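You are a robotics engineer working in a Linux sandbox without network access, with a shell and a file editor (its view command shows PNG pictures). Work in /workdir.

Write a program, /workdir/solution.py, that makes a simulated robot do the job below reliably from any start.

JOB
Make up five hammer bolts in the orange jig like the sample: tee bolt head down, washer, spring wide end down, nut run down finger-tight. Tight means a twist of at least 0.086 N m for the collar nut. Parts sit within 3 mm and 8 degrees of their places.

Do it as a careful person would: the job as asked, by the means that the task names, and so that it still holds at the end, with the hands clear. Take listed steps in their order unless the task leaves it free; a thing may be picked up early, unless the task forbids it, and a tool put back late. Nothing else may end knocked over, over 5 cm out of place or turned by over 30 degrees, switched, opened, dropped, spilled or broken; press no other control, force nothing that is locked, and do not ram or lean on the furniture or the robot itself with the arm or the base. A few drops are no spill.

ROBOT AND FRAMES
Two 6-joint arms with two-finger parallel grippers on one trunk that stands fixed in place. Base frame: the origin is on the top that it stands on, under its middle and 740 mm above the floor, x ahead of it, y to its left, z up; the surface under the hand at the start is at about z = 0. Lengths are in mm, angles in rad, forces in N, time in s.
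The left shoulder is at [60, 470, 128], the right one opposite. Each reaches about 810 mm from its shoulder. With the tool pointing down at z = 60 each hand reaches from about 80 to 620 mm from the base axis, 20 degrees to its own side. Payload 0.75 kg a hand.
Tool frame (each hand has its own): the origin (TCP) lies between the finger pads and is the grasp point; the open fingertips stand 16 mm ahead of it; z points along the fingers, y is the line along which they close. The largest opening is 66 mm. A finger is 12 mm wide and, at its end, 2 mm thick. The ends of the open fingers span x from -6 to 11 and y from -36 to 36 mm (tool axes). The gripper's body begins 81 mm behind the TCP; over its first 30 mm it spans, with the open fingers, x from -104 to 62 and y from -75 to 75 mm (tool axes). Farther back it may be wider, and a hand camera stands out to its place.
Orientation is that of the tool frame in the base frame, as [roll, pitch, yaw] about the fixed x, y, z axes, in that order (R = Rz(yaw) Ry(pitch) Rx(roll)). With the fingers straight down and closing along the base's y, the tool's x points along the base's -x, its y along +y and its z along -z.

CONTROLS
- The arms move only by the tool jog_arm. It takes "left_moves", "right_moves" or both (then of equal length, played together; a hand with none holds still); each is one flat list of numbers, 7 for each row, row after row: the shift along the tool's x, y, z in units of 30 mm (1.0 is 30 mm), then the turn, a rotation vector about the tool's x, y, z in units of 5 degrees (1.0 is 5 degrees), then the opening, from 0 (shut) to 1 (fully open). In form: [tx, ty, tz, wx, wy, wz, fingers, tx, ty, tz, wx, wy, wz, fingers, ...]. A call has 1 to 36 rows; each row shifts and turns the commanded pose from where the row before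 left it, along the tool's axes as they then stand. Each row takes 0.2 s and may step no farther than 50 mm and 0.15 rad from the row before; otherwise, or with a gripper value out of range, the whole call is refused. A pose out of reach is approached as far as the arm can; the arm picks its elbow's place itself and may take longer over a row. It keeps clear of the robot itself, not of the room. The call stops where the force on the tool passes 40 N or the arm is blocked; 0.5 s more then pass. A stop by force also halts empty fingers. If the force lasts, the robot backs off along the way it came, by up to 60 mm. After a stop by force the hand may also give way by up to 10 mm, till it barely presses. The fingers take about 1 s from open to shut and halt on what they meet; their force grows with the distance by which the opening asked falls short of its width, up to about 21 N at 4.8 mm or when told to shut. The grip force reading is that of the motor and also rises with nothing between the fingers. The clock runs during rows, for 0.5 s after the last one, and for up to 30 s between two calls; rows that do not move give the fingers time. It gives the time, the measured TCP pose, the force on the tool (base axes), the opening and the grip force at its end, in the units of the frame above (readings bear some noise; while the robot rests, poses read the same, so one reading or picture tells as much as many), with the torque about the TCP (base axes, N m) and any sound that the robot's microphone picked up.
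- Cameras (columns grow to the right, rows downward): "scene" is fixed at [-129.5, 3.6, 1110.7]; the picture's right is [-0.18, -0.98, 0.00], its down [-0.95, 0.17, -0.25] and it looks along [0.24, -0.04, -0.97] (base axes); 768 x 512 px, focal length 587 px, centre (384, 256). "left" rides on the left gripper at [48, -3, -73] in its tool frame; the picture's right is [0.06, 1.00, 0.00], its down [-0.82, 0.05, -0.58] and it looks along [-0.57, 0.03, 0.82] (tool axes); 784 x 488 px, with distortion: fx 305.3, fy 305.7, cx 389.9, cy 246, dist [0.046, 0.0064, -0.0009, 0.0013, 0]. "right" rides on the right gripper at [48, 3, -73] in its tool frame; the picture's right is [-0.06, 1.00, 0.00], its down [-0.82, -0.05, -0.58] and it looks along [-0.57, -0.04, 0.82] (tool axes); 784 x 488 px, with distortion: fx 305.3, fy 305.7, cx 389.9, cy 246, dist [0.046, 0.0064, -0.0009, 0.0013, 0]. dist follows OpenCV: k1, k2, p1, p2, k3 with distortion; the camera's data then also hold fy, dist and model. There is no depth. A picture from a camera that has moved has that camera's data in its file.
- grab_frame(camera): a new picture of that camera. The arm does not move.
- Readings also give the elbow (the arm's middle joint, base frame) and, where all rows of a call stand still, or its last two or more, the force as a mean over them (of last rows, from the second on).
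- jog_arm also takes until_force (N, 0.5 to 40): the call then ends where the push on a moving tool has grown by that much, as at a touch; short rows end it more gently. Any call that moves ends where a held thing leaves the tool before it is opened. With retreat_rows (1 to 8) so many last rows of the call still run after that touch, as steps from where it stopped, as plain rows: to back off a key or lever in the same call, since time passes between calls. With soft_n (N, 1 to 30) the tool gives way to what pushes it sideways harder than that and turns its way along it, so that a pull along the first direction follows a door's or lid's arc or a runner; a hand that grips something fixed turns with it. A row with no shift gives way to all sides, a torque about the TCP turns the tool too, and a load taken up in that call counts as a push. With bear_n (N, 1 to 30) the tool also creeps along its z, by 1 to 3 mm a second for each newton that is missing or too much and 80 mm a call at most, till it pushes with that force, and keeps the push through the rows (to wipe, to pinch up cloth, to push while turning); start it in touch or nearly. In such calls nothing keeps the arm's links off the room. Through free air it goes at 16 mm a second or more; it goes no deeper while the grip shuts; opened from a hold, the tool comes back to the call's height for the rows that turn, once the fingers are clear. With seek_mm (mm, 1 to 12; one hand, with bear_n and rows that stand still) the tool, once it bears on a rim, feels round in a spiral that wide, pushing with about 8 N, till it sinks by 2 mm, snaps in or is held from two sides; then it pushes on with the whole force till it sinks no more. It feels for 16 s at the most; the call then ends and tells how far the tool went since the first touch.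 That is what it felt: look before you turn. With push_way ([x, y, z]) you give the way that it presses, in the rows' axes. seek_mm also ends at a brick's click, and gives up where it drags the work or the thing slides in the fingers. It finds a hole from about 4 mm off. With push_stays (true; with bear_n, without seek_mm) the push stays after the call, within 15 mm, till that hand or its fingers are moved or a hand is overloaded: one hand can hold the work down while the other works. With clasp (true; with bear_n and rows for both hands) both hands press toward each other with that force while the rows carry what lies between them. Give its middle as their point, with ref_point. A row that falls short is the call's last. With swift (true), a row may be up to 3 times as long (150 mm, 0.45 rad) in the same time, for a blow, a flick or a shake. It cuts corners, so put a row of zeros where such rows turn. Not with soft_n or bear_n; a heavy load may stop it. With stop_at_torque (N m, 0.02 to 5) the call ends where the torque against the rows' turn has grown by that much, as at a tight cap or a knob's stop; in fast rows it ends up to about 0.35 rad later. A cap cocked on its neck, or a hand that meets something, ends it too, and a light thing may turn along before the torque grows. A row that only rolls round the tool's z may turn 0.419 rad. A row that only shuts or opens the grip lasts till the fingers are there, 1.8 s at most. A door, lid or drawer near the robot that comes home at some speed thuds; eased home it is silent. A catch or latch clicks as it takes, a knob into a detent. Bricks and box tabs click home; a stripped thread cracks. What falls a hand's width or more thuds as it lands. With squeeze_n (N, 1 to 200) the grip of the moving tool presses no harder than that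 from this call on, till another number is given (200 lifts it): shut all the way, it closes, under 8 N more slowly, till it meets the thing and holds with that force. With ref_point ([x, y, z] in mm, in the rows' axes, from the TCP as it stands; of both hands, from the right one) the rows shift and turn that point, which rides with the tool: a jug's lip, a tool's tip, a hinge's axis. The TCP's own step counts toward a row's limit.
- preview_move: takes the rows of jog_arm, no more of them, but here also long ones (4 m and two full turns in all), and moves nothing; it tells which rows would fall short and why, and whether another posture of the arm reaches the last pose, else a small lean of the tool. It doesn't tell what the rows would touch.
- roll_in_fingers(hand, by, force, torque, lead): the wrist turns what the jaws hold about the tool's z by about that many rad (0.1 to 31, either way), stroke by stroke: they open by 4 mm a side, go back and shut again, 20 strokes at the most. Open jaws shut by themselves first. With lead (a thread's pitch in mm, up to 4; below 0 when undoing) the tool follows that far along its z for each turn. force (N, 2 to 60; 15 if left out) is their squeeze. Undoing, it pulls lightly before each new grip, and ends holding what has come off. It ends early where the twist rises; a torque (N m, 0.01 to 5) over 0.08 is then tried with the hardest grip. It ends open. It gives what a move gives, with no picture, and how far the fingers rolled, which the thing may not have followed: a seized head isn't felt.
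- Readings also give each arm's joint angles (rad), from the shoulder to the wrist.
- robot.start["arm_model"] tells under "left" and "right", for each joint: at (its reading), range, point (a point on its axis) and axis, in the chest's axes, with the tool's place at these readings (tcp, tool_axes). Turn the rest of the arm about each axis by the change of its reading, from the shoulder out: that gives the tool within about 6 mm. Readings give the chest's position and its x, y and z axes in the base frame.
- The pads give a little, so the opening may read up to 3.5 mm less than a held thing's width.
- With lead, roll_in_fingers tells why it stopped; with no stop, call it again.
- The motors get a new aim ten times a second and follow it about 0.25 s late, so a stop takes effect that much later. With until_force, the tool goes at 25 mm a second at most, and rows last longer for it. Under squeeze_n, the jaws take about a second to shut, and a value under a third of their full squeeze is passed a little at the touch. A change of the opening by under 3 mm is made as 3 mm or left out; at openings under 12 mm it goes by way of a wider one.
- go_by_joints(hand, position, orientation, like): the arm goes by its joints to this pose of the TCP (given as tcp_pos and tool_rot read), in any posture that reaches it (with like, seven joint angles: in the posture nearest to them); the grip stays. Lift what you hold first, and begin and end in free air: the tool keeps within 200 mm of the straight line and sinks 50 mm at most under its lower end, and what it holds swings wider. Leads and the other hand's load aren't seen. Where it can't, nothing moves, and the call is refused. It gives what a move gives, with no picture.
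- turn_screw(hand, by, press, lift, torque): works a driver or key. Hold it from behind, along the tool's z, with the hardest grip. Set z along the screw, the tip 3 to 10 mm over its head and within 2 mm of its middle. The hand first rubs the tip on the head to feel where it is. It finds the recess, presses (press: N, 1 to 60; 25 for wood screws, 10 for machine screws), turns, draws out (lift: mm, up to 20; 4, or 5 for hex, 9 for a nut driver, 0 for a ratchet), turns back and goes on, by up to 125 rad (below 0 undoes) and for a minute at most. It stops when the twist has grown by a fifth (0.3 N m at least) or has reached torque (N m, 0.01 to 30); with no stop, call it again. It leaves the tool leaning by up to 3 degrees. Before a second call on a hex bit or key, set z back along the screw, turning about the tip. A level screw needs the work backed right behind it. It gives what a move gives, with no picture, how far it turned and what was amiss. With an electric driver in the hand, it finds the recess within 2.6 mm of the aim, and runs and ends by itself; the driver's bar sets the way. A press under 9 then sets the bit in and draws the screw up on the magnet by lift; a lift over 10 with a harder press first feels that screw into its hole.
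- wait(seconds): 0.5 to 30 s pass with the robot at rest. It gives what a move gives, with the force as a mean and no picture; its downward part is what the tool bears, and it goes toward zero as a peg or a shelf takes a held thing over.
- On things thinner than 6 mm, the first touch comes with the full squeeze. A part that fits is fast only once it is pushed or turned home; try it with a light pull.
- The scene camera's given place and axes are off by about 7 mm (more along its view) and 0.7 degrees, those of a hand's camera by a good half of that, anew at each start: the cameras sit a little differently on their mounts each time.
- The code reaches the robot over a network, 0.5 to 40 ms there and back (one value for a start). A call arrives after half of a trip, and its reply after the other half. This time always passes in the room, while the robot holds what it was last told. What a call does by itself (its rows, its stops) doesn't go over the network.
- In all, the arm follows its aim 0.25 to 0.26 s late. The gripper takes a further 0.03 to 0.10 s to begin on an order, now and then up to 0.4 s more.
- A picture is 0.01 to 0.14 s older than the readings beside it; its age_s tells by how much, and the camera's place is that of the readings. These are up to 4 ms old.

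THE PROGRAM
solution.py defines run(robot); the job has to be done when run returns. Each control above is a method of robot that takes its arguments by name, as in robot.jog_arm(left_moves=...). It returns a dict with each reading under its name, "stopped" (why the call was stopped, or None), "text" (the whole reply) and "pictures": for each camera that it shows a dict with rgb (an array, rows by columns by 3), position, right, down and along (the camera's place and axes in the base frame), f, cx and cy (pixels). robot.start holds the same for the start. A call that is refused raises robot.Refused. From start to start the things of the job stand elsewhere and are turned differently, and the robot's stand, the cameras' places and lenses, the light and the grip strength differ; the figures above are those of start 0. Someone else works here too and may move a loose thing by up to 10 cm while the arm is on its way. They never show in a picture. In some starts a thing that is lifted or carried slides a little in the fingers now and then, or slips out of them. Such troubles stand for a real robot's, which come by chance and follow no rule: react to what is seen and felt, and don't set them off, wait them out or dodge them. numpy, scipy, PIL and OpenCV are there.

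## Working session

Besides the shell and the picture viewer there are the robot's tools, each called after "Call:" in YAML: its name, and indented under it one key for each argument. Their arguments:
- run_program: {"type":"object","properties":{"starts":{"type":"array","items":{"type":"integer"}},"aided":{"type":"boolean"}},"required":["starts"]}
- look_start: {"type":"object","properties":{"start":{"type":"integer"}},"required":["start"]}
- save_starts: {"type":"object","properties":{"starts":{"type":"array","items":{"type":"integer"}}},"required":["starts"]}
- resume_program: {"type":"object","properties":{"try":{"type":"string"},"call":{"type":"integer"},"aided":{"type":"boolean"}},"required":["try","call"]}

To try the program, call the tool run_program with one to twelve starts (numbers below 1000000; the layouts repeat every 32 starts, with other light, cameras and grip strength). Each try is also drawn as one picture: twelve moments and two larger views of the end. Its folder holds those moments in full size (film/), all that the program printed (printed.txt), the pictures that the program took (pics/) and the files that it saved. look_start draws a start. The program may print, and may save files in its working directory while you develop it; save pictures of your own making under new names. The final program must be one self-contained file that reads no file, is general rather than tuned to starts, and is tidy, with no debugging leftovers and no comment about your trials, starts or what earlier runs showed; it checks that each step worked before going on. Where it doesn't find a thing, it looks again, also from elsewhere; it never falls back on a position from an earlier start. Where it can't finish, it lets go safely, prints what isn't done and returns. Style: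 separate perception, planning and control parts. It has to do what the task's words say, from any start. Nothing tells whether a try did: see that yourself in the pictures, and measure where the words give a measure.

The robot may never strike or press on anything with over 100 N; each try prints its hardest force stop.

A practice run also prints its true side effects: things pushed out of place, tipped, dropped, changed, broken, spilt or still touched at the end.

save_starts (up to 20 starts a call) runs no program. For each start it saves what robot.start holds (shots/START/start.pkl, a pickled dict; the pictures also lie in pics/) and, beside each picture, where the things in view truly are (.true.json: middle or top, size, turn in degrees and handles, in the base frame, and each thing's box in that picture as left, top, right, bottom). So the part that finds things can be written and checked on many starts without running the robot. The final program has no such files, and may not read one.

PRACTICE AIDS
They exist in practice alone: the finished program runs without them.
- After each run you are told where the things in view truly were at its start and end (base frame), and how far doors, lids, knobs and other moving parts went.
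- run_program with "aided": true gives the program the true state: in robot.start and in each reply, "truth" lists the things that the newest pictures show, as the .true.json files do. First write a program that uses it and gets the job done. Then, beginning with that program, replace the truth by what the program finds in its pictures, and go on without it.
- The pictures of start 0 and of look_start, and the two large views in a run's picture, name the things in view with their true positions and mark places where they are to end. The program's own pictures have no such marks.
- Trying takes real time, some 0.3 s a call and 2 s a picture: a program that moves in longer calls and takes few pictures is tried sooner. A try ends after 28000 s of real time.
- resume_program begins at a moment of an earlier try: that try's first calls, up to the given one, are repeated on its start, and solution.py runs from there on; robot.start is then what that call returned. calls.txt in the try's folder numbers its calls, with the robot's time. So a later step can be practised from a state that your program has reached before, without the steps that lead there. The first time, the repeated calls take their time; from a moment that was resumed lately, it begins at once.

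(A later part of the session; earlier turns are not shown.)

```bash
cd /workdir && cat src/e_zmoves.py src/f_control.py
```

```text
# =============================================================================
# Planning: how to take a part and how to set it down
# =============================================================================

PAD_MIDDLE = 2.0
SLACK = 16.0
BOLT_TIP = BOLT.seat + BOLT.height
CRUISE = BOLT_TIP + 12
FINGERTIPS = finger_balls(0)[:12]
ALL_ROUND = np.arange(12) * np.pi / 6
LEANS = np.array([0, 8, -8, 16, -16, 25, -25, 35, -35, 45, -45, 55, -55]) * DEGREE


@dataclass
class Move:
    """A part, and the tool's poses when it takes it and when it lets it go."""

    part: Part
    grasp: np.ndarray
    release: np.ndarray

    @property
    def held(self):
        """The part in the tool frame."""
        return self.part.at(inverse(self.grasp) @ self.part.pose)

    def adapted(self, part):
        """The same move for the part as it has been seen since, or None if that differs too much."""
        old, shift = self.part, part.middle - self.part.middle
        axis, period = (2, 2 * np.pi) if old.lying else (0, old.kind.period if old.kind in (BOLT, NUT) else 1e-9)
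        swing = wrapped(bearing(part.pose[:3, axis]) - bearing(old.pose[:3, axis]), period)
        if part.kind is not old.kind or abs(part.tilt - old.tilt) > 0.3 or length(shift) > 7 or abs(swing) > 0.55:
            return None
        return Move(part, frame(part.middle, turn(swing * Z)) @ shifted(self.grasp, -old.middle), self.release)


def lean_of(pose):
    return np.arccos(np.clip(-pose[2, 2], -1, 1))


def lowest(pose, balls):
    return (carry(pose, balls[:, :3])[:, 2] - balls[:, 3]).min()


def above(pose, held=None):
    """The pose over this one from which the hand can move off; a hand that leans much also draws back."""
    back = 0.6 * pose[:3, 2] * [-1, -1, 0] * (lean_of(pose) > 0.5)
    return shifted(pose, max(20.0, CRUISE - lowest(pose, hand_balls(0, held))) * (Z + back))


def leaning(heading, lean):
    return turn(heading * Z) @ turn(lean * Y) @ POINTING_DOWN


def heading_of(pose):
    return bearing(np.cross(pose[:3, 1], Z))


def grasps(part, ground):
    """The tool's poses with the pads well on the part and the fingertips clear of the ground; with costs."""
    kind = part.kind
    if part.lying:
        headings = [(0, bearing(part.pose[:3, 2]) + spin) for spin in (0, np.pi)]
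    else:
        usual = ALL_ROUND[::2] if kind is NUT else ALL_ROUND
        spins = [(0, spin) for spin in usual] + [(8, spin) for spin in ALL_ROUND + np.pi / 12]
        headings = [(cost, bearing(part.pose[:3, 0]) + spin) for cost, spin in spins]
    for (cost, heading), lean in itertools.product(headings, LEANS):
        rotation = leaning(heading, lean)
        pad = [0.0 if kind is NUT else PAD_MIDDLE, 0, FINGERTIP - kind.bite]
        pose = frame(carry(part.pose, part.grip * Z) - rotation @ pad, rotation)
        yield cost, shifted(pose, max(0.0, ground + 0.4 - lowest(pose, FINGERTIPS)) * Z)


def standing_lean(held):
    """The tool's lean at which the held part stands upright."""
    return np.arctan2(held.pose[0, 2], -held.pose[2, 2])


def seated(held, rotation, pocket):
    """The tool's pose at which the held part sits over the pocket, with about that rotation."""
    if held.kind is not NUT:
        axis = rotation @ held.pose[:3, 2]
        rotation = turn(np.cross(axis, Z)) @ rotation
    if held.kind is BOLT:
        rotation = turn(wrapped(np.pi / 2 - bearing(rotation @ held.pose[:3, 0]), np.pi) * Z) @ rotation
    return frame(pocket + held.kind.seat * Z - rotation @ held.pose[:3, 3], rotation)


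def onto_pocket(held, pocket):
    """The tool's poses that seat an upright part over the pocket."""
    lean = standing_lean(held)
    if abs(lean) < (0.03 if held.kind is NUT else 0.3):
        for heading in (0, np.pi) if held.kind is BOLT else ALL_ROUND:
            yield 0.0, seated(held, leaning(heading, lean), pocket)


def lowered(held, rotation, spot):
    """The tool's pose that has the held part over the spot and as low as the hand allows."""
    pose = frame(spot - rotation @ held.middle, rotation)
    balls = hand_balls(0)
    low = min(carry(pose @ held.pose, held.kind.shape.corners)[:, 2].min(),
              lowest(pose, FINGERTIPS), lowest(pose, balls[len(FINGERTIPS):]) - 4)
    return shifted(pose, (0.5 - low) * Z)


def onto_table(held, spot):
    """The tool's poses that stand the part on the spot, or bring it nearer to standing; with costs."""
    standing = standing_lean(held)
    tilts = [(0, 0), (held.kind.rights_from, 6)] + [(95 * DEGREE, 30)] * int(abs(standing) > 2)
    for tilt, cost in tilts if abs(standing) > 0.9 else tilts[:1]:
        lean = standing - np.sign(standing) * tilt
        if abs(lean) < LEANS.max() + 0.02:
            pose = lowered(held, leaning(0, lean), 0 * Z)
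            fall = Part(held.kind, pose @ held.pose).floor
            for heading in ALL_ROUND:
                yield cost + fall / 2, frame(spot, turn(heading * Z)) @ pose


def strain(model, pose):
    """How awkward a pose is for the arm: leaning, and looking back at the shoulder."""
    twist = wrapped(heading_of(pose) - bearing(pose[:3, 3] - model.shoulder))
    return (lean_of(pose) / (12 * DEGREE)) ** 2 + (twist / (100 * DEGREE)) ** 2


def approachable(space, pose, opening, margin, held):
    """Whether the hand can come down to the pose and go up from it."""
    balls, top = hand_balls(opening), above(pose, held)
    return (lowest(pose, balls[len(FINGERTIPS):]) > 2
            and all(space.clearance(shifted(pose, share * (top - pose)[:3, 3]), balls) >= margin
                    for share in np.linspace(0, 1, 4))
            and joints_at(space.model, top) is not None and joints_at(space.model, pose) is not None)


def plan_move(space, part, ground, releases, allowed):
    """The easiest move that takes the part and lets it go at one of releases(held), or None.

    The arm has the last word on each pose by allowed(pose)."""
    options = []
    for effort, grasp in grasps(part, ground):
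        if joints_at(space.model, grasp) is not None:
            effort += strain(space.model, grasp)
            options += [(effort + cost + strain(space.model, release), Move(part, grasp, release))
                        for cost, release in releases(Move(part, grasp, grasp).held)]
    options.sort(key=lambda option: option[0])
    known = {}

    def works(pose, margin, held):
        key = (margin, np.round(pose * [50, 50, 50, 0.5]).astype(int).tobytes())
        if key not in known:
            known[key] = approachable(space, pose, part.width + SLACK, margin, held) and allowed(pose)
        return known[key]

    for margin, (_, move) in itertools.product((7.0, 2.0), options):
        if works(move.grasp, margin, move.held) and works(move.release, margin, move.held):
            return move
    return None


def free_spots(models, obstacles, near):
    """Free places on the table, first those that lie nearest to both arms and to a place."""
    grid = np.stack(np.meshgrid(np.arange(-240, 150, 20.0), np.arange(-400, 400, 25.0), [0]), -1).reshape(-1, 3)
    room = np.min([outside(obstacle, grid) for obstacle in obstacles], axis=0)
    reach = np.max([length((grid - model.shoulder)[:, :2]) for model in models], axis=0)
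    cost = reach + 0.05 * length(grid - near) - np.minimum(room, 75)
    chosen = []
    for spot in grid[np.argsort(cost)][room[np.argsort(cost)] > 45]:
        if all(length(spot - other) > 45 for other in chosen):
            chosen.append(spot)
    return chosen[:10]


# =============================================================================
# Control: one arm
# =============================================================================

OUT_OF_REACH = "out of reach"


class Setback(Exception):
    """A step did not work out."""


class Lost(Setback):
    """A part is not where it was thought to be."""


class Arm:
    """Moves one arm to poses in the world frame and looks through its camera."""

    ROWS_PER_CALL = 36
    MOST_TRIM = np.array([5, 16, 16, 5, 6, 6]) * 1e-3

    def __init__(self, robot, side):
        self.robot, self.side, self.reading = robot, side, robot.start
        self.outward = 1 if side == "left" else -1
        self.chain = Chain(robot.start["arm_model"][side], robot.start["chest position"])
        self.model = Calibration(self.chain, inverse(self.read_pose) @ View(robot.start["pictures"][side]).given)
        self.command = self.read_pose
        self.opening = self.fingers = self.grip_gap = FULL_OPENING
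        self.held = None
        self.gains = None
        self.trim = np.zeros(6)
        self.adrift = True
        self.failed_at = []

    def read(self, name):
        return self.reading[f"{self.side}_{name}"]

    @property
    def read_pose(self):
        return frame(self.read("tcp_pos"), Rotation.from_euler("xyz", self.read("tool_rot")).as_matrix())

    @property
    def joints(self):
        return self.chain.sharpen(np.array(self.read("joint angles"))[Chain.MOVING], self.read_pose)

    @property
    def pose(self):
        return self.model.tool(self.joints)

    @property
    def wrist(self):
        """The last joint's angle, counted clockwise as seen from the arm."""
        return self.joints[5] * np.sign(self.chain.axes[5] @ self.chain.tool[:3, 2])

    @property
    def gap(self):
        return self.read("gripper_width")

    @property
    def twist(self):
        """The torque against a clockwise roll of the hand, with the wrist's friction."""
        return -np.dot(self.read("torque"), self.read_pose[:3, 2])

    def friction(self, joints):
        """How far the joints sag from their aim at rest, and how far either side of that they stick."""
        reach = length((self.chain.pose(joints)[:3, 3] - self.chain.shoulder)[:2])
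        sag = np.array([0.3, 0.046 * reach, 7.0, -0.6, -0.3, 0.0]) * 1e-3
        return sag + self.trim, np.array([2.6, 5 + 0.031 * reach, 7.0, 1.2, 3.1, 3.6]) * 1e-3

    def aim_for(self, joints):
        """The commanded pose that holds the arm at these joint angles."""
        return self.chain.pose(joints - self.friction(joints)[0])

    def distance(self, pose):
        return length(pose[:3, 3] - self.pose[:3, 3])

    def check_grip(self):
        if self.held and (self.gap < 0.6 * self.grip_gap or "left the tool" in (self.reading["stopped"] or "")):
            name, self.held = self.held.kind.name, None
            raise Lost(f"a {name} slipped out of the fingers")

    def look(self, tag=None):
        """A picture, placed in the world, with the joints and the tool's pose at that moment."""
        view = View(self.robot.grab_frame(camera=self.side)["pictures"][self.side])
        view.joints = self.joints
        view.free = past_fingers(view, self.model.seat, self.gap)
        if self.gains is None:
            self.gains = np.float32(white_balance(view))
        view.gains = self.gains
        return self.place(view)

    def place(self, view):
        view.tool = self.model.tool(view.joints)
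        view.pose = view.tool @ self.model.seat
        return view

    def rows(self, commands):
        """The rows for these commanded poses, none too long; the fingers move first."""
        rows = [np.zeros(6)] if self.opening != self.fingers else []
        for command in commands:
            step = difference(inverse(self.command) @ command, np.eye(4))
            most = 0.41 if length(step[:5]) < 1e-7 else 0.145
            count = int(max(length(step[:3]) / 48, length(step[3:]) / most)) + 1
            origin = self.command
            for share in np.arange(1, count + 1) / count:
                pose = origin @ nudged(np.eye(4), share * step)
                rows.append(difference(inverse(self.command) @ pose, np.eye(4)))
                self.command = pose
        self.fingers = self.opening
        return rows

    def moves(self, rows):
        """The argument that gives the robot these rows."""
        rows = [[*row[:3] / 30, *row[3:] / (5 * DEGREE), self.opening / FULL_OPENING] for row in rows]
        return {f"{self.side}_moves": np.round(rows, 6).ravel().tolist()}

    def jog(self, commands, **options):
        """Plays commanded poses, one a row. Returns why the arm stopped short, or None."""
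        rows = self.rows(commands)
        for first in range(0, len(rows), self.ROWS_PER_CALL):
            try:
                self.reading = self.robot.jog_arm(**self.moves(rows[first:first + self.ROWS_PER_CALL]), **options)
            except self.robot.Refused as refusal:
                self.lose_command()
                raise Setback(f"a move was refused ({refusal})") from refusal
            if self.reading["stopped"] or OUT_OF_REACH in self.reading["text"]:
                self.lose_command()
                return self.reading["stopped"] or OUT_OF_REACH
        return None

    def lose_command(self):
        """After a stop, the robot's commanded pose is only known roughly."""
        self.command, self.adrift = self.aim_for(self.joints), True

    def allows(self, pose):
        """Whether the robot would bring the hand down to the pose, and has not failed there before."""
        if any(length(difference(pose, other) / [8, 8, 8, 0.2, 0.2, 0.2]) < 1 for other in self.failed_at):
            return False
        if length((pose[:3, 3] - self.model.shoulder)[:2]) > 260:
            return True
        start, goal = self.joints, joints_at(self.model, pose)
        poses = [shifted(self.chain.pose(start + share * (goal - start)), (60 + 90 * np.sin(np.pi * share)) * Z)
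                 for share in np.arange(1, 7) / 6]
        inward = unit((self.chain.shoulder - poses[-1][:3, 3]) * [1, 1, 0])
        poses += [shifted(self.chain.pose(goal), 4 * inward + height * Z) for height in (25, -3)]
        rows = [difference(inverse(a) @ b, np.eye(4)) for a, b in zip([self.command] + poses, poses)]
        try:
            short = re.search(r"fall short: row ([\d, ]+)", self.robot.preview_move(**self.moves(rows))["text"])
        except self.robot.Refused:
            return True
        return not short or str(len(rows)) not in re.findall(r"\d+", short[1])

    def restart(self):
        """Makes the commanded pose known again, in free air."""
        self.command, self.adrift = self.aim_for(self.joints), False
        with contextlib.suppress(self.robot.Refused):
            self.reading = self.robot.go_by_joints(
                hand=self.side, position=self.command[:3, 3].tolist(), like=np.insert(self.joints, 2, 0).tolist(),
                orientation=Rotation.from_matrix(self.command[:3, :3]).as_euler("xyz").tolist())

    def follow(self, path, free=True, **options):
        """Leads the joints along a path, commanding ahead of it by their friction and sag."""
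        path = np.array(path)
        ways = np.clip(np.diff(path, axis=0, prepend=[self.joints]) / 7e-4, -1, 1)
        if len(path) > 2:
            ways[-1] = np.clip((path[-1] - path[-3]) / 7e-4, -1, 1)
        sags, bands = np.swapaxes([self.friction(joints) for joints in path], 0, 1)
        commands = [self.chain.pose(aim) for aim in path - sags + ways * bands]
        commands += [commands[-1], self.aim_for(path[-1])] if free else []
        stop = self.jog(commands, **options)
        self.check_grip()
        if free and not stop:
            learnt = self.trim + 0.3 * np.clip(self.joints - path[-1], -0.01, 0.01)
            self.trim = np.clip(learnt, -self.MOST_TRIM, self.MOST_TRIM)
        return stop

    def go(self, pose, pace=12, **options):
        """Moves the short way to a pose nearby."""
        path = joint_path(self.model, self.joints, pose, pace)
        if path is None:
            raise Setback(f"a pose is beyond the {self.side} arm's reach")
        return self.follow(path, **options)

    def travel(self, pose, blocks):
        """Moves to a pose through free air, past the obstacles."""
        balls = hand_balls(max(self.gap, self.opening), self.held)
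        for _ in range(3):
            if self.adrift:
                self.restart()
            path = Space(self.model, blocks).route(self.joints, pose, balls, pace=20 if self.held else 28)
            if path is None:
                raise Setback(f"the {self.side} arm finds no clear way")
            if not self.follow(path) and self.distance(pose) < 12:
                return
            self.adrift = True
        raise Setback(f"the {self.side} arm was stopped on its way")

    def settle(self, pose, across=0.6, upright=1.0, tries=6):
        """Corrects the pose until the tool stands within so many millimetres of it."""
        for _ in range(tries):
            miss = difference(pose, self.pose)
            if length(miss[:2]) < across and abs(miss[2]) < upright and length(miss[3:]) < 0.8 * DEGREE:
                return True
            joints = self.model.joints_for(pose, self.joints)
            if joints is None or self.follow([joints]):
                break
        return False

    def press(self, pose, depth):
        """Lowers the tool from just over the pose until it bears lightly on what is there."""
        joints = self.model.joints_for(shifted(pose, -depth * Z), self.joints)
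        return OUT_OF_REACH if joints is None else self.follow([(joints + self.joints) / 2, joints], free=False)

    def roll(self, angle, pace=0.4, **options):
        """Turns the hand about its own axis."""
        count = int(np.ceil(abs(angle) / pace))
        shares = np.arange(1, count + 1) / count
        origin, begin = self.command, self.wrist
        stop = self.jog([origin @ frame(rotation=turn(share * angle * Z)) for share in shares], **options)
        if stop:
            self.command = origin @ frame(rotation=turn((self.wrist - begin) * Z))
        return stop

    def rest(self):
        self.reading = self.robot.wait(seconds=0.5)
        return self

    def set_opening(self, opening):
        self.opening = opening
        self.jog([self.command])
        return self.gap
```

```bash
cd /workdir && cat src/g_bench.py src/h_handling.py
```

```text
# =============================================================================
# Control: getting to know the bench
# =============================================================================

# Views of the jig: distance along it, range, heading and, to calibrate, the leans along and across it.
CALIBRATION_VIEWS = ((90, 260, -0.35, 0, 0), (110, 210, 0.35, 0, 0), (90, 240, 0, -0.45, 0),
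                     (110, 210, -0.3, 0, -0.3), (100, 220, 0, 0, 0.35), (120, 200, -1.1, 0, 0),
                     (120, 220, -2.0, -0.2, 0), (100, 210, -2.9, 0, 0), (150, 300, -1.2, -0.6, 0),
                     (40, 190, 0, 0, 0))
SEARCH_VIEWS = ((70, 340, 0), (30, 360, 0), (0, 380, -0.3), (90, 380, 0.3), (40, 340, -0.6))
SURVEY_HEADINGS = (0.0, -0.35, 0.35, 0.0, -0.9)


class Bench:
    """Both arms and what is known of the things round them."""

    def __init__(self, robot):
        self.robot = robot
        self.arms = [Arm(robot, "left"), Arm(robot, "right")]
        self.fixtures = None
        self.loose = []
        self.stacks = [[] for _ in POCKETS]
        self.tight = set()
        self.unsure = set()
        self.stale = True
        self.surveys = 0
        self.active = None

    def obstacles(self, without=None):
        """All that stands on the bench, but for one part and the pegs or rails round it."""
        parts = [part for part in self.loose + sum(self.stacks, []) if part is not without]
        racks = [np.r_[rack[:-1], RACK_PLATE] if without and outside(rack, without.middle) < 0 else rack
                 for rack in self.fixtures.racks]
        return (robot_blocks([arm.model for arm in self.arms]) + racks + self.fixtures.stands
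                + [obstacle for part in parts for obstacle in blocks_of(part)])

    def blocks(self, arm):
        """The obstacles for travel; a bolt may have been stood anywhere."""
        anywhere = post(arm.model.shoulder, 900, BOLT.height)
        return [anywhere] + (self.obstacles() if self.fixtures else robot_blocks([arm.model]))

    def space(self, arm):
        return Space(arm.model, self.blocks(arm))

    def nearest_arms(self, place):
        return sorted(self.arms, key=lambda arm: length(arm.model.shoulder - place))

    def park(self, arm):
        arm.travel(arm.model.base @ frame([290, arm.outward * 440, 210], upright(0)), self.blocks(arm))

    def use(self, arm):
        """Gives the bench to this arm."""
        if self.active not in (None, arm):
            self.park(self.active)
        self.active = arm

    def view_of(self, arm, target, distance, rotation, slant=9 * DEGREE, tag=None):
        """A picture of the target, or None if the camera can't be taken there."""
        pose = self.space(arm).viewpoint(target, distance, rotation, slant)
        if pose is None:
            return None
        self.use(arm)
        arm.opening = FULL_OPENING
        arm.travel(pose, self.blocks(arm))
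        return arm.look(tag)

    def sight_jig(self, arm, view):
        """Improves the arm's calibration by the jig in this picture."""
        doubt = arm.model.doubt(view.joints, np.clip(view.eye, -JIG_HALF[1], JIG_HALF[1]) * Y)
        empty = [pocket for pocket, stack in zip(POCKETS, self.stacks) if not stack]
        found = fit_jig(view, empty, 2.5 * doubt * view.focal[0] / view.eye[2] + 6)
        if found:
            arm.model.add(view.joints, *found)
            arm.place(view)
        return bool(found)

    def sight_fingers(self, arm, view, reach):
        found = fit_fingers(view, arm.model.seat, arm.gap, reach)
        if found:
            arm.model.add(None, *found)
            view.free = past_fingers(view, arm.model.seat, arm.gap)
            arm.place(view)
        return bool(found)

    def find_jig(self, arm, guesses):
        """Looks at the guesses (poses in the base frame), from several sides, until it has the whole jig in sight."""
        for guess in guesses:
            for along, distance, heading in SEARCH_VIEWS:
                arm.model.anchor(guess)
                view = self.view_of(arm, arm.outward * along * Y, distance, upright(arm.outward * heading))
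                if view is None or not self.sight_fingers(arm, view, 10):
                    continue
                patch = orange_patch(view.seen_from(inverse(arm.model.base) @ view.pose))
                if patch is None:
                    break
                guess, seen_length = patch
                arm.model.anchor(guess)
                if seen_length > 1.7 * JIG_HALF[1] and self.sight_fingers(arm, view, 10) and self.sight_jig(arm, view):
                    return
        raise Setback("the jig was not found")

    def calibrate(self):
        for arm in self.arms:
            self.park(arm)
        patch = orange_patch(View(self.robot.grab_frame(camera="scene")["pictures"]["scene"]))
        guesses = ([patch[0]] if patch else []) + [frame([x, 0, 0]) for x in (300, 200, 400, 250, 350)]
        for arm in self.arms:
            self.use(arm)
            self.find_jig(arm, guesses)
            guesses.insert(0, inverse(arm.model.base))
            sightings = 0
            for index, (along, distance, heading, lean_along, lean_across) in enumerate(CALIBRATION_VIEWS):
                rotation = turn([arm.outward * lean_along, lean_across, 0]) @ upright(arm.outward * heading)
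                view = self.view_of(arm, arm.outward * along * Y, distance, rotation)
                sightings += view is not None and self.sight_jig(arm, view)
                if view is not None and index < 3:
                    self.sight_fingers(arm, view, 0)
            if sightings < 5:
                raise Setback(f"the {arm.side} camera sees too little of the jig")

    def sweep(self, arm, heading):
        """Pictures that cover the arm's half of the bench."""
        base = arm.model.base
        for x, lean in ((-20, 0.3), (90, 0.15), (200, 0), (310, 0), (420, 0), (530, -0.15)):
            rotation = base[:3, :3] @ turn(lean * Y) @ upright(heading)
            view = self.view_of(arm, carry(base, [x, arm.outward * 240, 0]), 330, rotation)
            if view is not None:
                yield view

    def may_hold_parts(self, place):
        """Whether a loose part can lie at this place of the bench."""
        x, y, _ = carry(inverse(self.arms[0].model.base), place)
        robot = robot_blocks([arm.model for arm in self.arms])
        return (-70 < x < 660 and abs(y) < 560 and not self.fixtures.holds_sample(place)
                and all(outside(obstacle, place) > 0 for obstacle in robot)
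                and all(length((place - pocket)[:2]) > 30 for pocket, stack in zip(POCKETS, self.stacks) if stack))

    def survey(self):
        """Looks over the whole bench for the loose parts, each time from other sides."""
        heading = SURVEY_HEADINGS[self.surveys % len(SURVEY_HEADINGS)]
        arms = sorted(self.arms, key=lambda arm: arm is not self.active)
        views = [view for arm in arms for view in self.sweep(arm, arm.outward * heading)]
        self.fixtures = self.fixtures or find_fixtures(views)
        self.loose = find_parts(views, self.fixtures, self.may_hold_parts)
        note("SURVEY", *[f"{p.kind.name[0]}{p.score:.2f}" + ("" if p.upright else f"/{p.tilt / DEGREE:.0f}") for p in self.loose])
        self.surveys += 1
        self.stale = False

    def inspect(self, index):
        """Looks at what a pocket holds."""
        pocket = POCKETS[index]
        arm = self.nearest_arms(pocket)[0]
        view = self.view_of(arm, pocket + 45 * Z, 180, upright(-0.2 * arm.outward), 47 * DEGREE, tag="stack")
        if view is None:
            raise Setback("a pocket can't be looked at")
        self.sight_jig(arm, view)
        stack = read_stack(view, pocket)
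        note("STACK", index, len(self.stacks[index]), len(stack))
        self.stale |= len(stack) < len(self.stacks[index])
        if len(stack) < len(KINDS) or stack[-1].pose[2, 3] > NUT.seat + 2:
            self.tight.discard(index)
        self.stacks[index] = stack
        self.unsure.discard(index)


# =============================================================================
# Control: handling the parts
# =============================================================================

GENTLY = {"until_force": 25}
OFF_CENTRE = {BOLT: 3.0, WASHER: 2.0, SPRING: 1.7}
LEAD = 1.75
STROKE = 5 * np.pi / 3
WRIST_RANGE = 2.9
NUT_PERCH = BOLT_TIP - 3.8
NUT_GRIP = FINGERTIP + 4.8
NUT_OPENING = 31.0
FINGER_TIGHT = 0.2


class Hands(Bench):
    """Takes parts up, sets them down and runs nuts down, and checks each of these steps."""

    def sight_loose(self, view, part):
        """Brings a loose part up to date by a close picture, or strikes it off."""
        self.loose.remove(part)
        found = identify(view, view.project(part.middle), self.fixtures)[0]
        note("loose", found.kind.name, found.score, found.middle - part.middle, found.floor, found.tilt / DEGREE)
        if found.score < CLEAR:
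            raise (Lost if part.score > CLEAR else Setback)(f"a {part.kind.name} is not where it was seen")
        self.loose = [other for other in self.loose if length(other.middle - found.middle) > 15] + [found]
        return found

    def sight_neighbours(self, view, part):
        """Adds the parts that have newly turned up beside this one. Returns whether there are any."""
        found = find_parts([view], self.fixtures, known=self.loose,
                           allowed=lambda place: length(place - part.middle) < 85 and self.may_hold_parts(place))
        found = [other for other in found if other.score > CLEAR]
        note("neighbours", *[(p.kind.name, p.middle.round(), round(p.score, 2)) for p in found]) if found else None
        self.loose += found
        return bool(found)

    def sight_held(self, arm, view):
        found = find_held(view, arm.held)
        note("held", found.score, difference(found.pose, arm.held.pose) * [1, 1, 1, 57, 57, 57])
        if found.score < 0.3:
            raise Setback(f"the {found.kind.name} is not seen as it was gripped")
        arm.held = found

    def close_on(self, arm, part):
        """Shuts the fingers on a part that lies between them."""
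        if not -4.5 < arm.set_opening(0) - part.width < 2.5:
            raise Lost(f"the fingers did not close on the {part.kind.name}")
        held = part.at(inverse(arm.pose) @ part.pose)
        arm.held, arm.grip_gap = held.at(shifted(held.pose, -held.middle[1] * Y)), arm.gap

    def let_go(self, arm):
        """Opens the fingers. Returns the part where it was let go."""
        part, arm.held = arm.held.at(arm.pose @ arm.held.pose), None
        arm.set_opening(min(FULL_OPENING, arm.gap + SLACK))
        return part

    def rise(self, arm):
        """Lifts the hand to where it can move off; straight up as far as the arm reaches."""
        top = above(arm.pose, arm.held)
        lift = top[2, 3] - arm.pose[2, 3]
        if joints_at(arm.model, top, WRIST_REACH) is None:
            top = self.space(arm).raised(arm.pose, top[2, 3])
        stop = arm.jog([shifted(arm.command, (lift + 10) * Z)]) if top is None else arm.go(top)
        if stop and stop != OUT_OF_REACH:
            raise Setback(f"the {arm.side} hand does not come up")

    def take(self, arm, move):
        """Picks the part up. Returns False if things lie otherwise than planned."""
        self.use(arm)
        arm.opening = FULL_OPENING
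        arm.failed_at.append(move.grasp)
        arm.travel(above(move.grasp), self.blocks(arm))
        arm.failed_at.pop()
        view = arm.look("hover")
        known = self.sight_loose(view, move.part)
        move = move.adapted(known)
        if self.sight_neighbours(view, known) or move is None:
            return False
        arm.failed_at.append(move.grasp)
        arm.opening = known.width + SLACK
        stop = arm.go(shifted(move.grasp, 4 * Z), **GENTLY)
        if stop or not arm.settle(move.grasp, upright=0.8) and arm.distance(move.grasp) > 3.5:
            raise (Setback if stop == OUT_OF_REACH else Lost)(f"the hand does not get down to a {known.kind.name}")
        view = arm.look("low")
        part = refined(view, known)
        note("low", part.score, part.middle - known.middle, difference(move.grasp, arm.pose)[:3])
        move = move.adapted(part)
        if part.score < 0.27 or move is None:
            raise Lost(f"the {part.kind.name} has gone from between the fingers")
        part.imprint = Imprint(view, part)
        arm.settle(move.grasp, across=1.5, upright=1.5)
        self.close_on(arm, part)
        self.loose.remove(known)
        arm.failed_at.pop()
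        self.rise(arm)
        return True

    def stand_aside(self, arm, release):
        """Sets the held part down on the table, and looks how it has come to rest."""
        spot = carry(release, arm.held.middle) * [1, 1, 0]
        arm.travel(above(release, arm.held), self.blocks(arm))
        arm.go(shifted(release, 16 * Z))
        found = find_held(arm.look("aside"), arm.held)
        note("held", found.score, difference(found.pose, arm.held.pose) * [1, 1, 1, 57, 57, 57])
        arm.held = found if found.score > FAINT else arm.held
        release = lowered(arm.held, release[:3, :3], spot)
        if not arm.go(shifted(release, 3 * Z), pace=6, **GENTLY):
            arm.press(release, 2)
        part = self.let_go(arm)
        self.loose.append(part)
        self.rise(arm)
        self.sight_loose(arm.look("stood"), part)

    def line_up(self, arm, release, index):
        """Brings the held part just over the mouth of a pocket, or the tip of the bolt in it.

        Returns the tool's pose that seats it."""
        kind = arm.held.kind
        height = (JIG_TOP if kind is BOLT else BOLT_TIP) + 3.5 - kind.seat
        if kind is BOLT:
            arm.go(shifted(release, (height + 10) * Z))
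        self.sight_jig(arm, view := arm.look("over"))
        self.sight_held(arm, view)
        release = seated(arm.held, release[:3, :3], POCKETS[index])
        if arm.held.at(release @ arm.held.pose).tilt > 7 * DEGREE or lean_of(release) > 0.45:
            raise Setback(f"the {kind.name} has slid in the fingers")
        entry = shifted(release, height * Z)
        arm.go(entry)
        if not (arm.settle(entry, upright=1.8) or arm.settle(entry, across=1.2, upright=2.8)):
            raise Setback(f"the {kind.name} does not come over its place")
        note("entry", difference(arm.pose, entry)[:3])
        self.unsure.add(index)
        return release

    def lower_into_seat(self, arm, release):
        """Lowers the held part until it rests in its seat, or the fingertips are just over the jig."""
        drop = JIG_TOP + 1.5 - lowest(release, FINGERTIPS)
        release = shifted(release, max(0.0, drop) * Z)
        stop = arm.go(shifted(release, 2.5 * Z), pace=6, **GENTLY)
        if not stop:
            arm.settle(shifted(release, 2 * Z), across=0.8, upright=2.0, tries=3)
        if not stop and arm.pose[2, 3] - release[2, 3] < 6:
            stop = arm.press(release, 2.5 if drop < -2.5 else 0.0)
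        note("down", difference(arm.pose, release)[:3], stop)
        if stop or arm.pose[2, 3] - release[2, 3] > 4.5:
            raise Setback(f"the {arm.held.kind.name} does not go down")

    def put_on(self, arm, release, index):
        """Puts the held bolt into a pocket, or the held washer or spring over the bolt there."""
        kind, pocket = arm.held.kind, POCKETS[index]
        arm.travel(above(release, arm.held), self.blocks(arm))
        release = self.line_up(arm, release, index)
        for again in (True, True, True, False):
            self.lower_into_seat(arm, release)
            part = self.let_go(arm)
            part = find_seated(arm.look("seated"), part, pocket)
            off = (part.pose[:3, 3] - pocket) * [1, 1, 0]
            note("seated", part.score, off)
            if part.score < (0.3 if kind is SPRING else 0.33) or length(off) > (3 if kind is BOLT else 5.5):
                raise Lost(f"the {kind.name} is not seen in its seat")
            if length(off) < OFF_CENTRE[kind] or not again:
                break
            arm.settle(shifted(release, off + max(0.0, JIG_TOP + 0.5 - lowest(release, FINGERTIPS)) * Z), across=1.2)
            self.close_on(arm, part)
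            release = seated(arm.held, release[:3, :3], pocket)
        self.rise(arm)
        self.stacks[index].append(part)
        self.unsure.discard(index)

    def start_nut(self, arm, release, index):
        """Sets the held nut on the bolt's tip."""
        arm.travel(above(release, arm.held), self.blocks(arm))
        for _ in range(4):
            release = self.line_up(arm, frame(rotation=upright(heading_of(arm.pose))), index)
            arm.go(shifted(release, (NUT_PERCH - 1.5 - NUT.seat) * Z), pace=3)
            self.sight_held(arm, arm.look("pressed"))
            nut = arm.held.at(arm.pose @ arm.held.pose)
            note("pressed", nut.pose[:3, 3] - POCKETS[index], nut.tilt / DEGREE)
            if nut.pose[2, 3] < BOLT_TIP - 1.5 and length((nut.pose[:3, 3] - POCKETS[index])[:2]) < 3:
                arm.held = None
                self.stacks[index].append(nut)
                return
            arm.go(shifted(release, (BOLT_TIP + 6 - NUT.seat) * Z))
        raise Setback("the nut does not sink on to the bolt's tip")

    def return_to_nut(self, arm, index):
        """Brings the open hand round a nut that has been left loose on its bolt."""
        pocket, nut = POCKETS[index], self.stacks[index][-1]
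        grasp = frame(pocket + (nut.pose[2, 3] + NUT_GRIP) * Z, upright(bearing(pocket - arm.model.shoulder)))
        self.use(arm)
        self.unsure.add(index)
        arm.opening = NUT_OPENING + 6
        arm.travel(above(grasp), self.blocks(arm))
        if arm.go(grasp, **GENTLY):
            raise Setback("the hand does not get down to a nut on its bolt")

    def sight_nut(self, arm, index, height):
        """Opens the fingers and finds the nut between them, which should be at about that height."""
        pocket = POCKETS[index]
        arm.set_opening(NUT_OPENING)
        nut = find_nut(arm.look("turned"), pocket, height)
        off = nut.pose[:3, 3] - pocket
        note("nut", nut.score, off - NUT.seat * Z, height - NUT.seat, nut.tilt / DEGREE, wrapped(bearing(nut.pose[:3, 0]) - heading_of(arm.pose), NUT.period) / DEGREE)
        if nut.score < 0.3 or length(off[:2]) > 3:
            raise Lost("the nut is not seen on its bolt")
        self.stacks[index][-1] = nut
        return nut

    def grip_nut(self, arm, nut, index):
        """Winds the open hand back and shuts it on two flats of a nut; bears on one that has not taken yet."""
        back = NUT.period / 2 - WRIST_RANGE - arm.wrist
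        arm.roll(back + wrapped(heading_of(arm.pose) - back - bearing(nut.pose[:3, 0]), NUT.period))
        grasp = frame(POCKETS[index] + (nut.pose[2, 3] + NUT_GRIP) * Z, upright(heading_of(arm.pose)))
        if not (arm.settle(grasp, upright=0.9) or arm.settle(grasp, across=1.2, upright=1.6)):
            raise Setback("the hand does not come round the nut")
        if not -3 < arm.set_opening(0) - nut.width < 3:
            raise Setback("the fingers did not close on the nut's flats")
        if nut.pose[2, 3] > NUT_PERCH - 2:
            arm.press(arm.pose, 1.5)

    def turn_nut(self, arm, pace):
        """One stroke. Returns how far the hand turned, and whether the nut is tight."""
        begin, gap = arm.wrist, arm.gap
        stop = arm.roll(min(STROKE, WRIST_RANGE - 0.2 - begin), pace, stop_at_torque=0.08)
        note("stroke", arm.wrist - begin, arm.twist, arm.gap - gap, arm.pose[2, 3], stop and "stop")
        for _ in range(10 if stop or arm.twist > 0.12 else 0):
            if arm.twist > FINGER_TIGHT and arm.rest().twist > FINGER_TIGHT or arm.gap > gap + 0.7:
                return arm.wrist - begin, True
            if arm.wrist < WRIST_RANGE:
                arm.roll(0.03 if arm.twist > 0.1 else 0.05)
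            note("step", arm.wrist - begin, arm.twist, arm.gap - gap)
        return arm.wrist - begin, False

    def run_down(self, arm, index):
        """Turns the nut that is between the fingers down, stroke by stroke, until it is finger-tight."""
        nut = self.sight_nut(arm, index, min(self.stacks[index][-1].pose[2, 3], NUT_PERCH))
        height, tight = nut.pose[2, 3], False
        for _ in range(14):
            self.grip_nut(arm, nut.at(shifted(nut.pose, (height - nut.pose[2, 3]) * Z)), index)
            turned, tight = self.turn_nut(arm, 0.4 if height > NUT.seat + 3.5 else 0.18)
            height = max(NUT.seat, height - turned / (2 * np.pi) * LEAD)
            nut = self.sight_nut(arm, index, height)
            height = (height + nut.pose[2, 3]) / 2
            if tight:
                break
        if not tight or abs(nut.pose[2, 3] - NUT.seat) > 2:
            raise Setback("the nut does not run down to the spring")
        self.rise(arm)
        self.tight.add(index)
        self.unsure.discard(index)
```

```bash
cd /workdir && cat src/i_job.py dev/devtail.py dev/load.py tmp/base.py tmp/x23.py tmp/ed.py
```

```text
# =============================================================================
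# The job
# =============================================================================

PATIENCE = 12
MOST_STEPS = 120


class Job(Hands):
    """Decides which part goes where next, and gets over setbacks."""

    def wanting(self, kind):
        """The pockets in which a part of this kind comes next."""
        return [index for index, stack in enumerate(self.stacks) if len(stack) == KINDS.index(kind)]

    def untightened(self):
        return [index for index, stack in enumerate(self.stacks) if len(stack) == len(KINDS) and index not in self.tight]

    def progress(self):
        return sum(len(stack) for stack in self.stacks) + len(self.tight)

    def candidates(self, kind):
        parts = sorted((part for part in self.loose if part.kind is kind), key=merit, reverse=True)
        return parts[:len(self.wanting(kind))]

    def plan(self, arm, part, releases):
        ground = max([0.0] + [top for top in (RACK_PLATE, JIG_TOP) if part.floor > top - 3])
        return plan_move(Space(arm.model, self.obstacles(part)), part, ground, releases, arm.allows)

    def direct(self, parts):
        """An arm, a move and a pocket that bring one of the parts straight to its seat, or None."""
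        for part in parts:
            for arm in self.nearest_arms(part.middle) if part.upright else []:
                for index in sorted(self.wanting(part.kind), key=lambda i: length(POCKETS[i] - arm.model.shoulder)):
                    move = self.plan(arm, part, lambda held: onto_pocket(held, POCKETS[index]))
                    if move:
                        return arm, move, index
        return None

    def spots(self, part):
        obstacles = self.obstacles(part) + [self.fixtures.jig]
        return free_spots([arm.model for arm in self.arms], obstacles, part.middle)

    def relay(self, parts):
        """An arm and a move that stand one of the parts where it can be taken better, or None."""
        for part in parts:
            for spot in self.spots(part):
                if part.upright and length((spot - part.middle)[:2]) < 30:
                    continue
                for arm in self.nearest_arms(part.middle):
                    move = self.plan(arm, part, lambda held: onto_table(held, spot))
                    if move:
                        return arm, move
        return None

    def advance(self, kind):
        """Brings one part of this kind to its seat, or nearer to it."""
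        parts = self.candidates(kind)
        parts = [part for part in parts if part.score > CLEAR] or parts
        if kind is NUT and self.untightened():
            index = self.untightened()[0]
            arm = self.nearest_arms(POCKETS[index])[0]
            self.return_to_nut(arm, index)
            self.run_down(arm, index)
        elif plan := self.direct(parts):
            arm, move, index = plan
            note("DIRECT", kind.name, arm.side, move.part.middle, index, lean_of(move.grasp) / DEGREE)
            if self.take(arm, move):
                if kind is NUT:
                    self.start_nut(arm, move.release, index)
                    self.run_down(arm, index)
                else:
                    self.put_on(arm, move.release, index)
        elif plan := self.relay(parts):
            arm, move = plan
            note("RELAY", kind.name, arm.side, move.part.middle, move.release[:3, 3], lean_of(move.grasp) / DEGREE)
            if self.take(arm, move):
                self.stand_aside(arm, move.release)
        else:
            for arm in self.arms:
                arm.failed_at.clear()
            raise Lost(f"no {kind.name} is in sight and in reach")

    def free_hand(self):
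        """Lifts the hand out, and stands on the table what it still holds."""
        arm = self.active
        if not arm.held and arm.opening == 0:
            arm.set_opening(min(FULL_OPENING, arm.gap + SLACK))
        self.rise(arm)
        if arm.held:
            space = Space(arm.model, self.obstacles())
            options = [(cost + strain(arm.model, release), release)
                       for spot in self.spots(arm.held.at(arm.pose @ arm.held.pose))
                       for cost, release in onto_table(arm.held, spot)]
            options.sort(key=lambda option: option[0])
            release = next((pose for _, pose in options if approachable(space, pose, arm.gap + SLACK, 5, arm.held)), None)
            if release is None:
                raise Setback(f"there is no room to set the {arm.held.kind.name} down")
            self.stand_aside(arm, release)

    def take_stock(self):
        """Looks again at whatever a setback has put in doubt."""
        for index in sorted(self.unsure):
            self.inspect(index)
        if self.stale:
            self.survey()

    def recover(self, setback):
        """Tells of a setback, and frees the hand; gives up if that keeps failing."""
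        for _ in range(4):
            print(f"Setback: {setback}.")
            self.stale |= isinstance(setback, Lost)
            try:
                return self.free_hand()
            except Setback as another:
                setback = another
        raise setback

    def work(self):
        """Goes on while anything is left that can be done; looks all the pockets over before it ends."""
        self.calibrate()
        fruitless, best, looked_over = dict.fromkeys(KINDS, 0), 0, False
        for _ in range(MOST_STEPS):
            try:
                self.take_stock()
                kinds = [kind for kind in KINDS if fruitless[kind] < PATIENCE
                         and (self.wanting(kind) or kind is NUT and self.untightened())]
                if kinds:
                    fruitless[kinds[0]] += 1
                    looked_over = False
                    self.advance(kinds[0])
                    if self.progress() > best:
                        best, fruitless[kinds[0]] = self.progress(), 0
                elif looked_over:
                    return
                else:
                    self.unsure, looked_over = set(range(len(POCKETS))), True
            except Setback as setback:
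                self.recover(setback)

    def report(self):
        for index, stack in enumerate(self.stacks):
            if len(stack) < len(KINDS):
                print(f"Not done: pocket {index + 1} lacks its {', '.join(kind.name for kind in KINDS[len(stack):])}.")
            elif index not in self.tight:
                print(f"Not done: the nut in pocket {index + 1} is not tight.")
        if len(self.tight) == len(POCKETS):
            print("All five hammer bolts are made up.")


def run(robot):
    job = Job(robot)
    try:
        job.work()
        job.park(job.active)
    except Setback as setback:
        print(f"Giving up: {setback}.")
    job.report()


import pickle as _pickle, time as _time, copy as _copy, os as _os
exec(open('/workdir/dev/state.py').read())
_init = Bench.__init__
def _logged_init(self, robot):
    _init(self, robot); robot.bench = self
Bench.__init__ = _logged_init
class Logged:
    def __init__(s, robot):
        s._r = robot; s.start = robot.start; s.truth = None; s.Refused = robot.Refused; s.log = []; s.notes = []; s.lines = []; s.tag = None
    def __getattr__(s, name):
        def call(**k):
            o = getattr(s._r, name)(**k)
            lean = dict(o); lean['pictures'] = {c: {a: b for a, b in p.items() if a != 'rgb'} for c, p in (o.get('pictures') or {}).items()}
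            s.log.append((name, k, lean))
            if 'truth' in o: s.truth = o['truth']
            extra = [l for l in o['text'].split('\n') if 'sound' in l or 'hear' in l]
            if extra or o.get('stopped') and 'stop_at_torque' not in k: note('!!', o.get('stopped'), *extra)
            return o
        return call
    def save(s):
        _pickle.dump((s.start, s.log, s.notes), open('log.pkl', 'wb')); open('notes.txt', 'w').write('\n'.join(s.lines) + '\n')
def note(*a):
    f = lambda x: f'{x:.2f}' if isinstance(x, (float, np.floating)) else str(np.round(x, 1).tolist()).replace(',', '') if isinstance(x, np.ndarray) else str(x)
    _robot.lines.append(f'{len(_robot.log)} ' + ' '.join(f(x) for x in a if x is not None))
_print = print
def print(*a, **k):
    note('PRINT', *a); _print(*a, **k)
_look = Arm.look
def _logged_look(self, tag=None):
    v = _look(self)
    self.robot.notes.append(dict(call=len(self.robot.log), side=self.side, pose=v.pose, tool=v.tool, joints=v.joints, gap=self.gap, tag=tag or self.robot.tag, state=_copy.deepcopy(dump_state(self.robot.bench)), truth=self.robot.truth))
    return v
Arm.look = _logged_look
_run = run
def run(robot):
    global _robot
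    _robot = r = Logged(robot); t = _time.process_time(); w = _time.time()
    try: _run(r)
    except Exception:
        import traceback; print('CRASH', traceback.format_exc()[-700:])
    finally:
        print('calls', len(r.log), 'cpu', round(_time.process_time() - t), 'wall', round(_time.time() - w)); r.save()
import glob,pickle,sys,os
def source(): return ''.join(open(f).read() for f in sorted(glob.glob('/workdir/src/*.py')))
exec(compile(source(),'ALL','exec'))
np.set_printoptions(precision=2,suppress=True,linewidth=200)
def mont(ims, cols, scale=1.0):
    ims=[cv2.resize(i,None,fx=scale,fy=scale,interpolation=cv2.INTER_AREA) if scale!=1 else i for i in ims]
    h=max(i.shape[0] for i in ims); w=max(i.shape[1] for i in ims)
    M=np.zeros(((len(ims)+cols-1)//cols*h,cols*w,3),np.uint8)
    for k,i in enumerate(ims):
        r,c=divmod(k,cols); M[r*h:r*h+i.shape[0],c*w:c*w+i.shape[1]]=i
    return M
def shot(s): return pickle.load(open(f'/workdir/shots/{s}/start.pkl','rb'))
def readpose(o,side): return frame(o[side+'_tcp_pos'],Rotation.from_euler('xyz',o[side+'_tool_rot']).as_matrix())
class Run:
    def __init__(s,name):
        s.dir=sorted(glob.glob(f'/workdir/runs/{name}*'),key=len)[0]
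        s.start,s.log,s.notes=pickle.load(open(s.dir+'/log.pkl','rb'))
    def picture(s,call,cam=None):
        o=s.log[call-1][2]['pictures'];cam=cam or list(o)[0]
        k=sum(1 for e in s.log[:call] if cam in e[2]['pictures'])
        f=sorted(glob.glob(f'{s.dir}/pics/*_{cam}.png'),key=lambda f:int(f.split('/')[-1].split('_')[0]))[k]
        return dict(o[cam],rgb=cv2.imread(f)[...,::-1].copy())
    def view(s,n):
        if not hasattr(s,'gains'): s.gains={}
        if n['side'] not in s.gains:
            m=next(m for m in s.notes if m.get('side')==n['side']);w=View(s.picture(m['call']));w.free=past_fingers(w,inverse(m['tool'])@m['pose'],m['gap']);s.gains[n['side']]=white_balance(w)
        v=View(s.picture(n['call']),n['pose'],s.gains[n['side']]);v.tool=n['tool'];v.joints=n['joints'];v.gap=n['gap']
        v.free=past_fingers(v,inverse(v.tool)@v.pose,v.gap);return v
def dots(im,px,col,k=1,off=(0,0)):
    for p in (np.reshape(px,(-1,2))-off+.5)*k-.5: cv2.circle(im,(int(p[0]*16),int(p[1]*16)),12,col,-1,cv2.LINE_AA,4)
def save(im,name='a'): cv2.imwrite(f'/workdir/tmp/{name}.png',np.ascontiguousarray(im[...,::-1]))
KN={k.name:k for k in KINDS}
exec(open('/workdir/dev/state.py').read())
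def note(*a): pass
def asPart(p): return p and Part(KN[p[0]],p[1],p[2],mk_imprint(p[3]) if len(p)>3 else None)
def armstate(n): return n['state']['arms'][n['side']=='right']
def offset(R):
    w=np.array([t['centre'] for t in R.start['truth'] if t['name']=='wide washer' and abs(t['centre'][2]-20)<1]);return np.array([40,245,0])-w.min(0)*[1,1,0]
def truth_of(R,n,kind,p):
    T=[t for t in n['truth'] or [] if kind.name in t['name']]
    if T:
        t=min(T,key=lambda t:length(t['centre']+offset(R)-p));c=t['centre']+offset(R)
        if length(c-p)<25: return c,t['yaw'],t['tilt']
def overlay(v,parts,half=90,k=2,cols=((255,0,0),(0,0,255),(255,255,0))):
    c=np.clip(v.project(parts[0].middle).astype(int)-half,0,v.size-2*half)
    im=cv2.resize(v.rgb[c[1]:c[1]+2*half,c[0]:c[0]+2*half],None,fx=k,fy=k,interpolation=cv2.INTER_CUBIC)
    for p,col in zip(parts,cols): dots(im,v.project(carry(p.pose,p.kind.shape.edges(carry(inverse(p.pose),v.eye))[0])),col,k,c)
    return im
np.set_printoptions(precision=1, suppress=True, linewidth=200)
def resumed(robot, name, call):
    import pickle, glob
    start, log, notes = pickle.load(open(glob.glob(f'/workdir/runs/{name}')[0] + '/log.pkl', 'rb'))
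    now = robot.start; robot.start = start
    b = Job(robot); n = [n for n in notes if n['call'] == call][0]; load_state(b, n['state'])
    last = [o for nm, k, o in log[:call] if 'clock' in o][-1]
    for a in b.arms: a.reading = last
    return b, n
def lag(arm): return difference(arm.command, arm.read_pose)[3:] @ arm.read_pose[:3, 2]
_recover = Job.recover
def recover(self, setback):
    self.setbacks = getattr(self, "setbacks", 0) + 1
    if self.setbacks > 7: raise Setback("dev: too many setbacks")
    return _recover(self, setback)
Job.recover = recover
def sub(f,a,b,n=1):
    f='/workdir/src/'+f if not f.startswith(('dev','tmp','build')) else '/workdir/'+f
    s=open(f).read(); assert a in s,(f,a); open(f,'w').write(s.replace(a,b,n))
def between(f,a,b,new):
    f='/workdir/src/'+f
    s=open(f).read(); i=s.index(a); j=s.index(b,i+1) if b else len(s); open(f,'w').write(s[:i]+new+s[j:])
```

```bash
cd /workdir && cat dev/state.py dev/ends.py; echo ------; cat tmp/t5.py; echo -----; cat tmp/t2.py; echo ----; cat tmp/f2.py; ls runs
```

```text
def dump_state(b):
    P = lambda p: (p.kind.name, p.pose, p.score, p.imprint and p.imprint.__dict__)
    return dict(arms=[dict(model={k: v for k, v in a.model.__dict__.items() if k != 'chain'}, trim=a.trim, command=a.command, gains=a.gains, opening=a.opening, held=a.held and P(a.held)) for a in b.arms],
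                fixtures=b.fixtures and (b.fixtures.racks, b.fixtures.stands), loose=[P(p) for p in b.loose], stacks=[[P(p) for p in s] for s in b.stacks],
                active=b.active and b.active.side, more=dict(tight=b.tight, unsure=b.unsure, stale=b.stale, surveys=b.surveys))
def load_state(b, d):
    K = {k.name: k for k in KINDS}; P = lambda p: Part(K[p[0]], p[1], p[2], mk_imprint(p[3]) if len(p) > 3 else None)
    b.__dict__.update(d.get('more', dict(stale=False)))
    for a, s in zip(b.arms, d['arms']):
        a.model.__dict__.update(s['model']); a.trim, a.command, a.gains, a.opening = s.get('trim', np.zeros(6)), s['command'], s['gains'], s['opening']
        a.fingers = a.opening; a.held = s.get('held') and P(s['held']); a.grip_gap = a.held.width - 2 if a.held else 66
        if a.side == d['active']: b.active = a
    b.fixtures = d['fixtures'] and Fixtures(*d['fixtures']); b.loose = [P(p) for p in d['loose']]; b.stacks = [[P(p) for p in s] for s in d['stacks']]
def mk_imprint(d):
    if not d: return None
    i = Imprint.__new__(Imprint); i.__dict__.update(d); return i
exec(open('/workdir/dev/load.py').read())
import sys
def final_truth(R):
    """latest sighting of each (pocket, kind)"""
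    off=offset(R);F={}
    for n in R.notes:
        for t in n['truth'] or []:
            c=np.array(t['centre'])+off;i=np.argmin(length(POCKETS[:,:2]-c[:2]))
            if length((c-POCKETS[i])[:2])<8 and t['name'].split()[-1] in KN: F[i,t['name'].split()[-1]]=(c-POCKETS[i],t['tilt'],t['yaw'])
    return F
if __name__=='__main__':
  for r in sys.argv[1:]:
    R=Run(r);F=final_truth(R)
    print(r,' | '.join(k[0]+' '+' '.join('%.1f'%length(F[i,k][0][:2])+('' if F[i,k][1]<2 else 't%d'%F[i,k][1]) if (i,k) in F else '-' for i in range(5)) for k in KN),'z',[int(F[i,'nut'][0][2]) for i in range(5) if (i,'nut') in F])
------
exec(open('/workdir/tmp/t2.py').read().split("if __name__")[0])
def sideways(view, kind, nut):
    """How far the washer or spring under a nut lies to one side of the pocket's axis, across the line of sight."""
    pocket = POCKETS[length(POCKETS - nut.middle).argmin()]
    covers = [Cylinder(13.5, nut.pose[2, 3], BOLT_TIP + 10), Cylinder(10 if kind is WASHER else 6.5, 0, BOLT_TIP)]
    shifts = np.array([[x, y, 0] for x, y in itertools.product(np.arange(-4, 4.1, 0.4), repeat=2)])
    best = (-1, None)
    for spin in headings(kind, 0):
        pose = frame(pocket + kind.seat * Z, turn(spin * Z))
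        points, tangents = kind.shape.edges(carry(inverse(pose), view.eye))
        points, tangents = carry(pose, points), tangents @ pose[:3, :3].T
        seen = ~np.any([cover.hides(points - pocket, view.eye - pocket) for cover in covers], axis=0)
        pixels = view.project(points[seen] + shifts[:, None])
        merit = (view.agreement(pixels, view.outline(points[seen], tangents[seen])[1], 0.8) * view.shows(pixels)).mean(1)
        best = max(best, (merit.max(), tuple(shifts[merit.argmax()])))
    return np.dot(best[1], view.tool[:3, 1]),best[0]
S=[(R.view(n),i,T) for r,R,n,i,T in turned_samples(GOOD,2) if 'washer' in T]
for kind in (WASHER,SPRING):
    E=[]
    for v,i,T in S:
        h=v.tool[2,3]-NUT_GRIP
        if h>57: continue
        s,m=sideways(v,kind,Part(NUT,frame(POCKETS[i]+h*Z)))
        E.append([s-T[kind.name][0]@v.tool[:3,1],m,s])
    E=np.array(E);print(kind.name,len(E));print(np.percentile(E,[0,5,25,50,75,95,100],axis=0).T)
-----
exec(open('/workdir/dev/load.py').read())
def turned_samples(runs,every=1,tag='turned'):
    k=0
    for r in runs:
        R=Run(r);off=offset(R)
        for n in R.notes:
            if n['tag']==tag:
                i=np.argmin(length(POCKETS[:,:2]-n['tool'][:2,3]))
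                T={}
                for t in n['truth'] or []:
                    c=np.array(t['centre'])+off-POCKETS[i]
                    if length(c[:2])<8: T[t['name'].split()[-1]]=(c,t['yaw'],t['tilt'])
                if 'spring' in T:
                    k+=1
                    if k%every==0: yield r,R,n,i,T
GOOD=['020_start%d'%s for s in (31,11,23,9,13,14,30,8)]
if __name__=='__main__':
    ims=[]
    for r,R,n,i,T in turned_samples(GOOD,23):
        v=R.view(n);c,yaw,_=T['spring']
        p=Part(SPRING,frame(POCKETS[i]+[c[0],c[1],SPRING.seat],turn(yaw*DEGREE*Z)))
        im=overlay(v,[p],half=80,k=2,cols=());cv2.putText(im,f'{c[:2]}',(5,20),0,.6,(255,255,0),2);ims.append(im)
    save(mont(ims[:15],5))
----
exec(open('/workdir/tmp/m5.py').read().split("if __name__=='__main__':\n  R,b")[0])
import glob
for r in sorted(glob.glob('/workdir/runs/020_*')+glob.glob('/workdir/runs/019_*')):
    r=r.split('/')[-1];R=Run(r)
    if len(R.notes)<30: continue
    F=find_fixtures(survey_views(R))
    print(r,len(F.racks),'stands',[np.round(s[[8,0,12,4]]*[-1,1,-1,1]).tolist() for s in F.stands])
R=Run('020_start5');ims=[];P=np.array([54,45,6.])
for n in R.notes:
    if 182<n['call']<256:
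        v=R.view(n);p=v.project(P)
        if v.shows(p,30) and n['tag'] is None:
            p=p.astype(int);pad=lambda a:cv2.copyMakeBorder(a,60,60,60,60,cv2.BORDER_CONSTANT)[p[1]:p[1]+120,p[0]:p[0]+120]
            ims.append(cv2.resize(np.vstack([pad(v.rgb),pad(np.uint8(np.dstack([v.metal*255]*3)))]),None,fx=2,fy=2,interpolation=cv2.INTER_CUBIC))
save(mont(ims,6))
002_start1
004_start0
005_start0
006_start0
006_start1
006_start2
007_start0
008_start3
009_start10
009_start22
010_start10
010_start2
010_start20
010_start25
010_start30
010_start8
011_start0
012_start0
013_start0
014_start0
014_start1
014_start3
015_start0
015_start1
016_start0
016_start3
017_start0
018_start0
018_start1
018_start3
018_start4
018_start6
018_start7
019_start1
019_start10
019_start2
019_start22
019_start25
019_start3
019_start8
020_start11
020_start13
020_start14
020_start18
020_start19
020_start20
020_start23
020_start30
020_start31
020_start5
020_start8
020_start9
```

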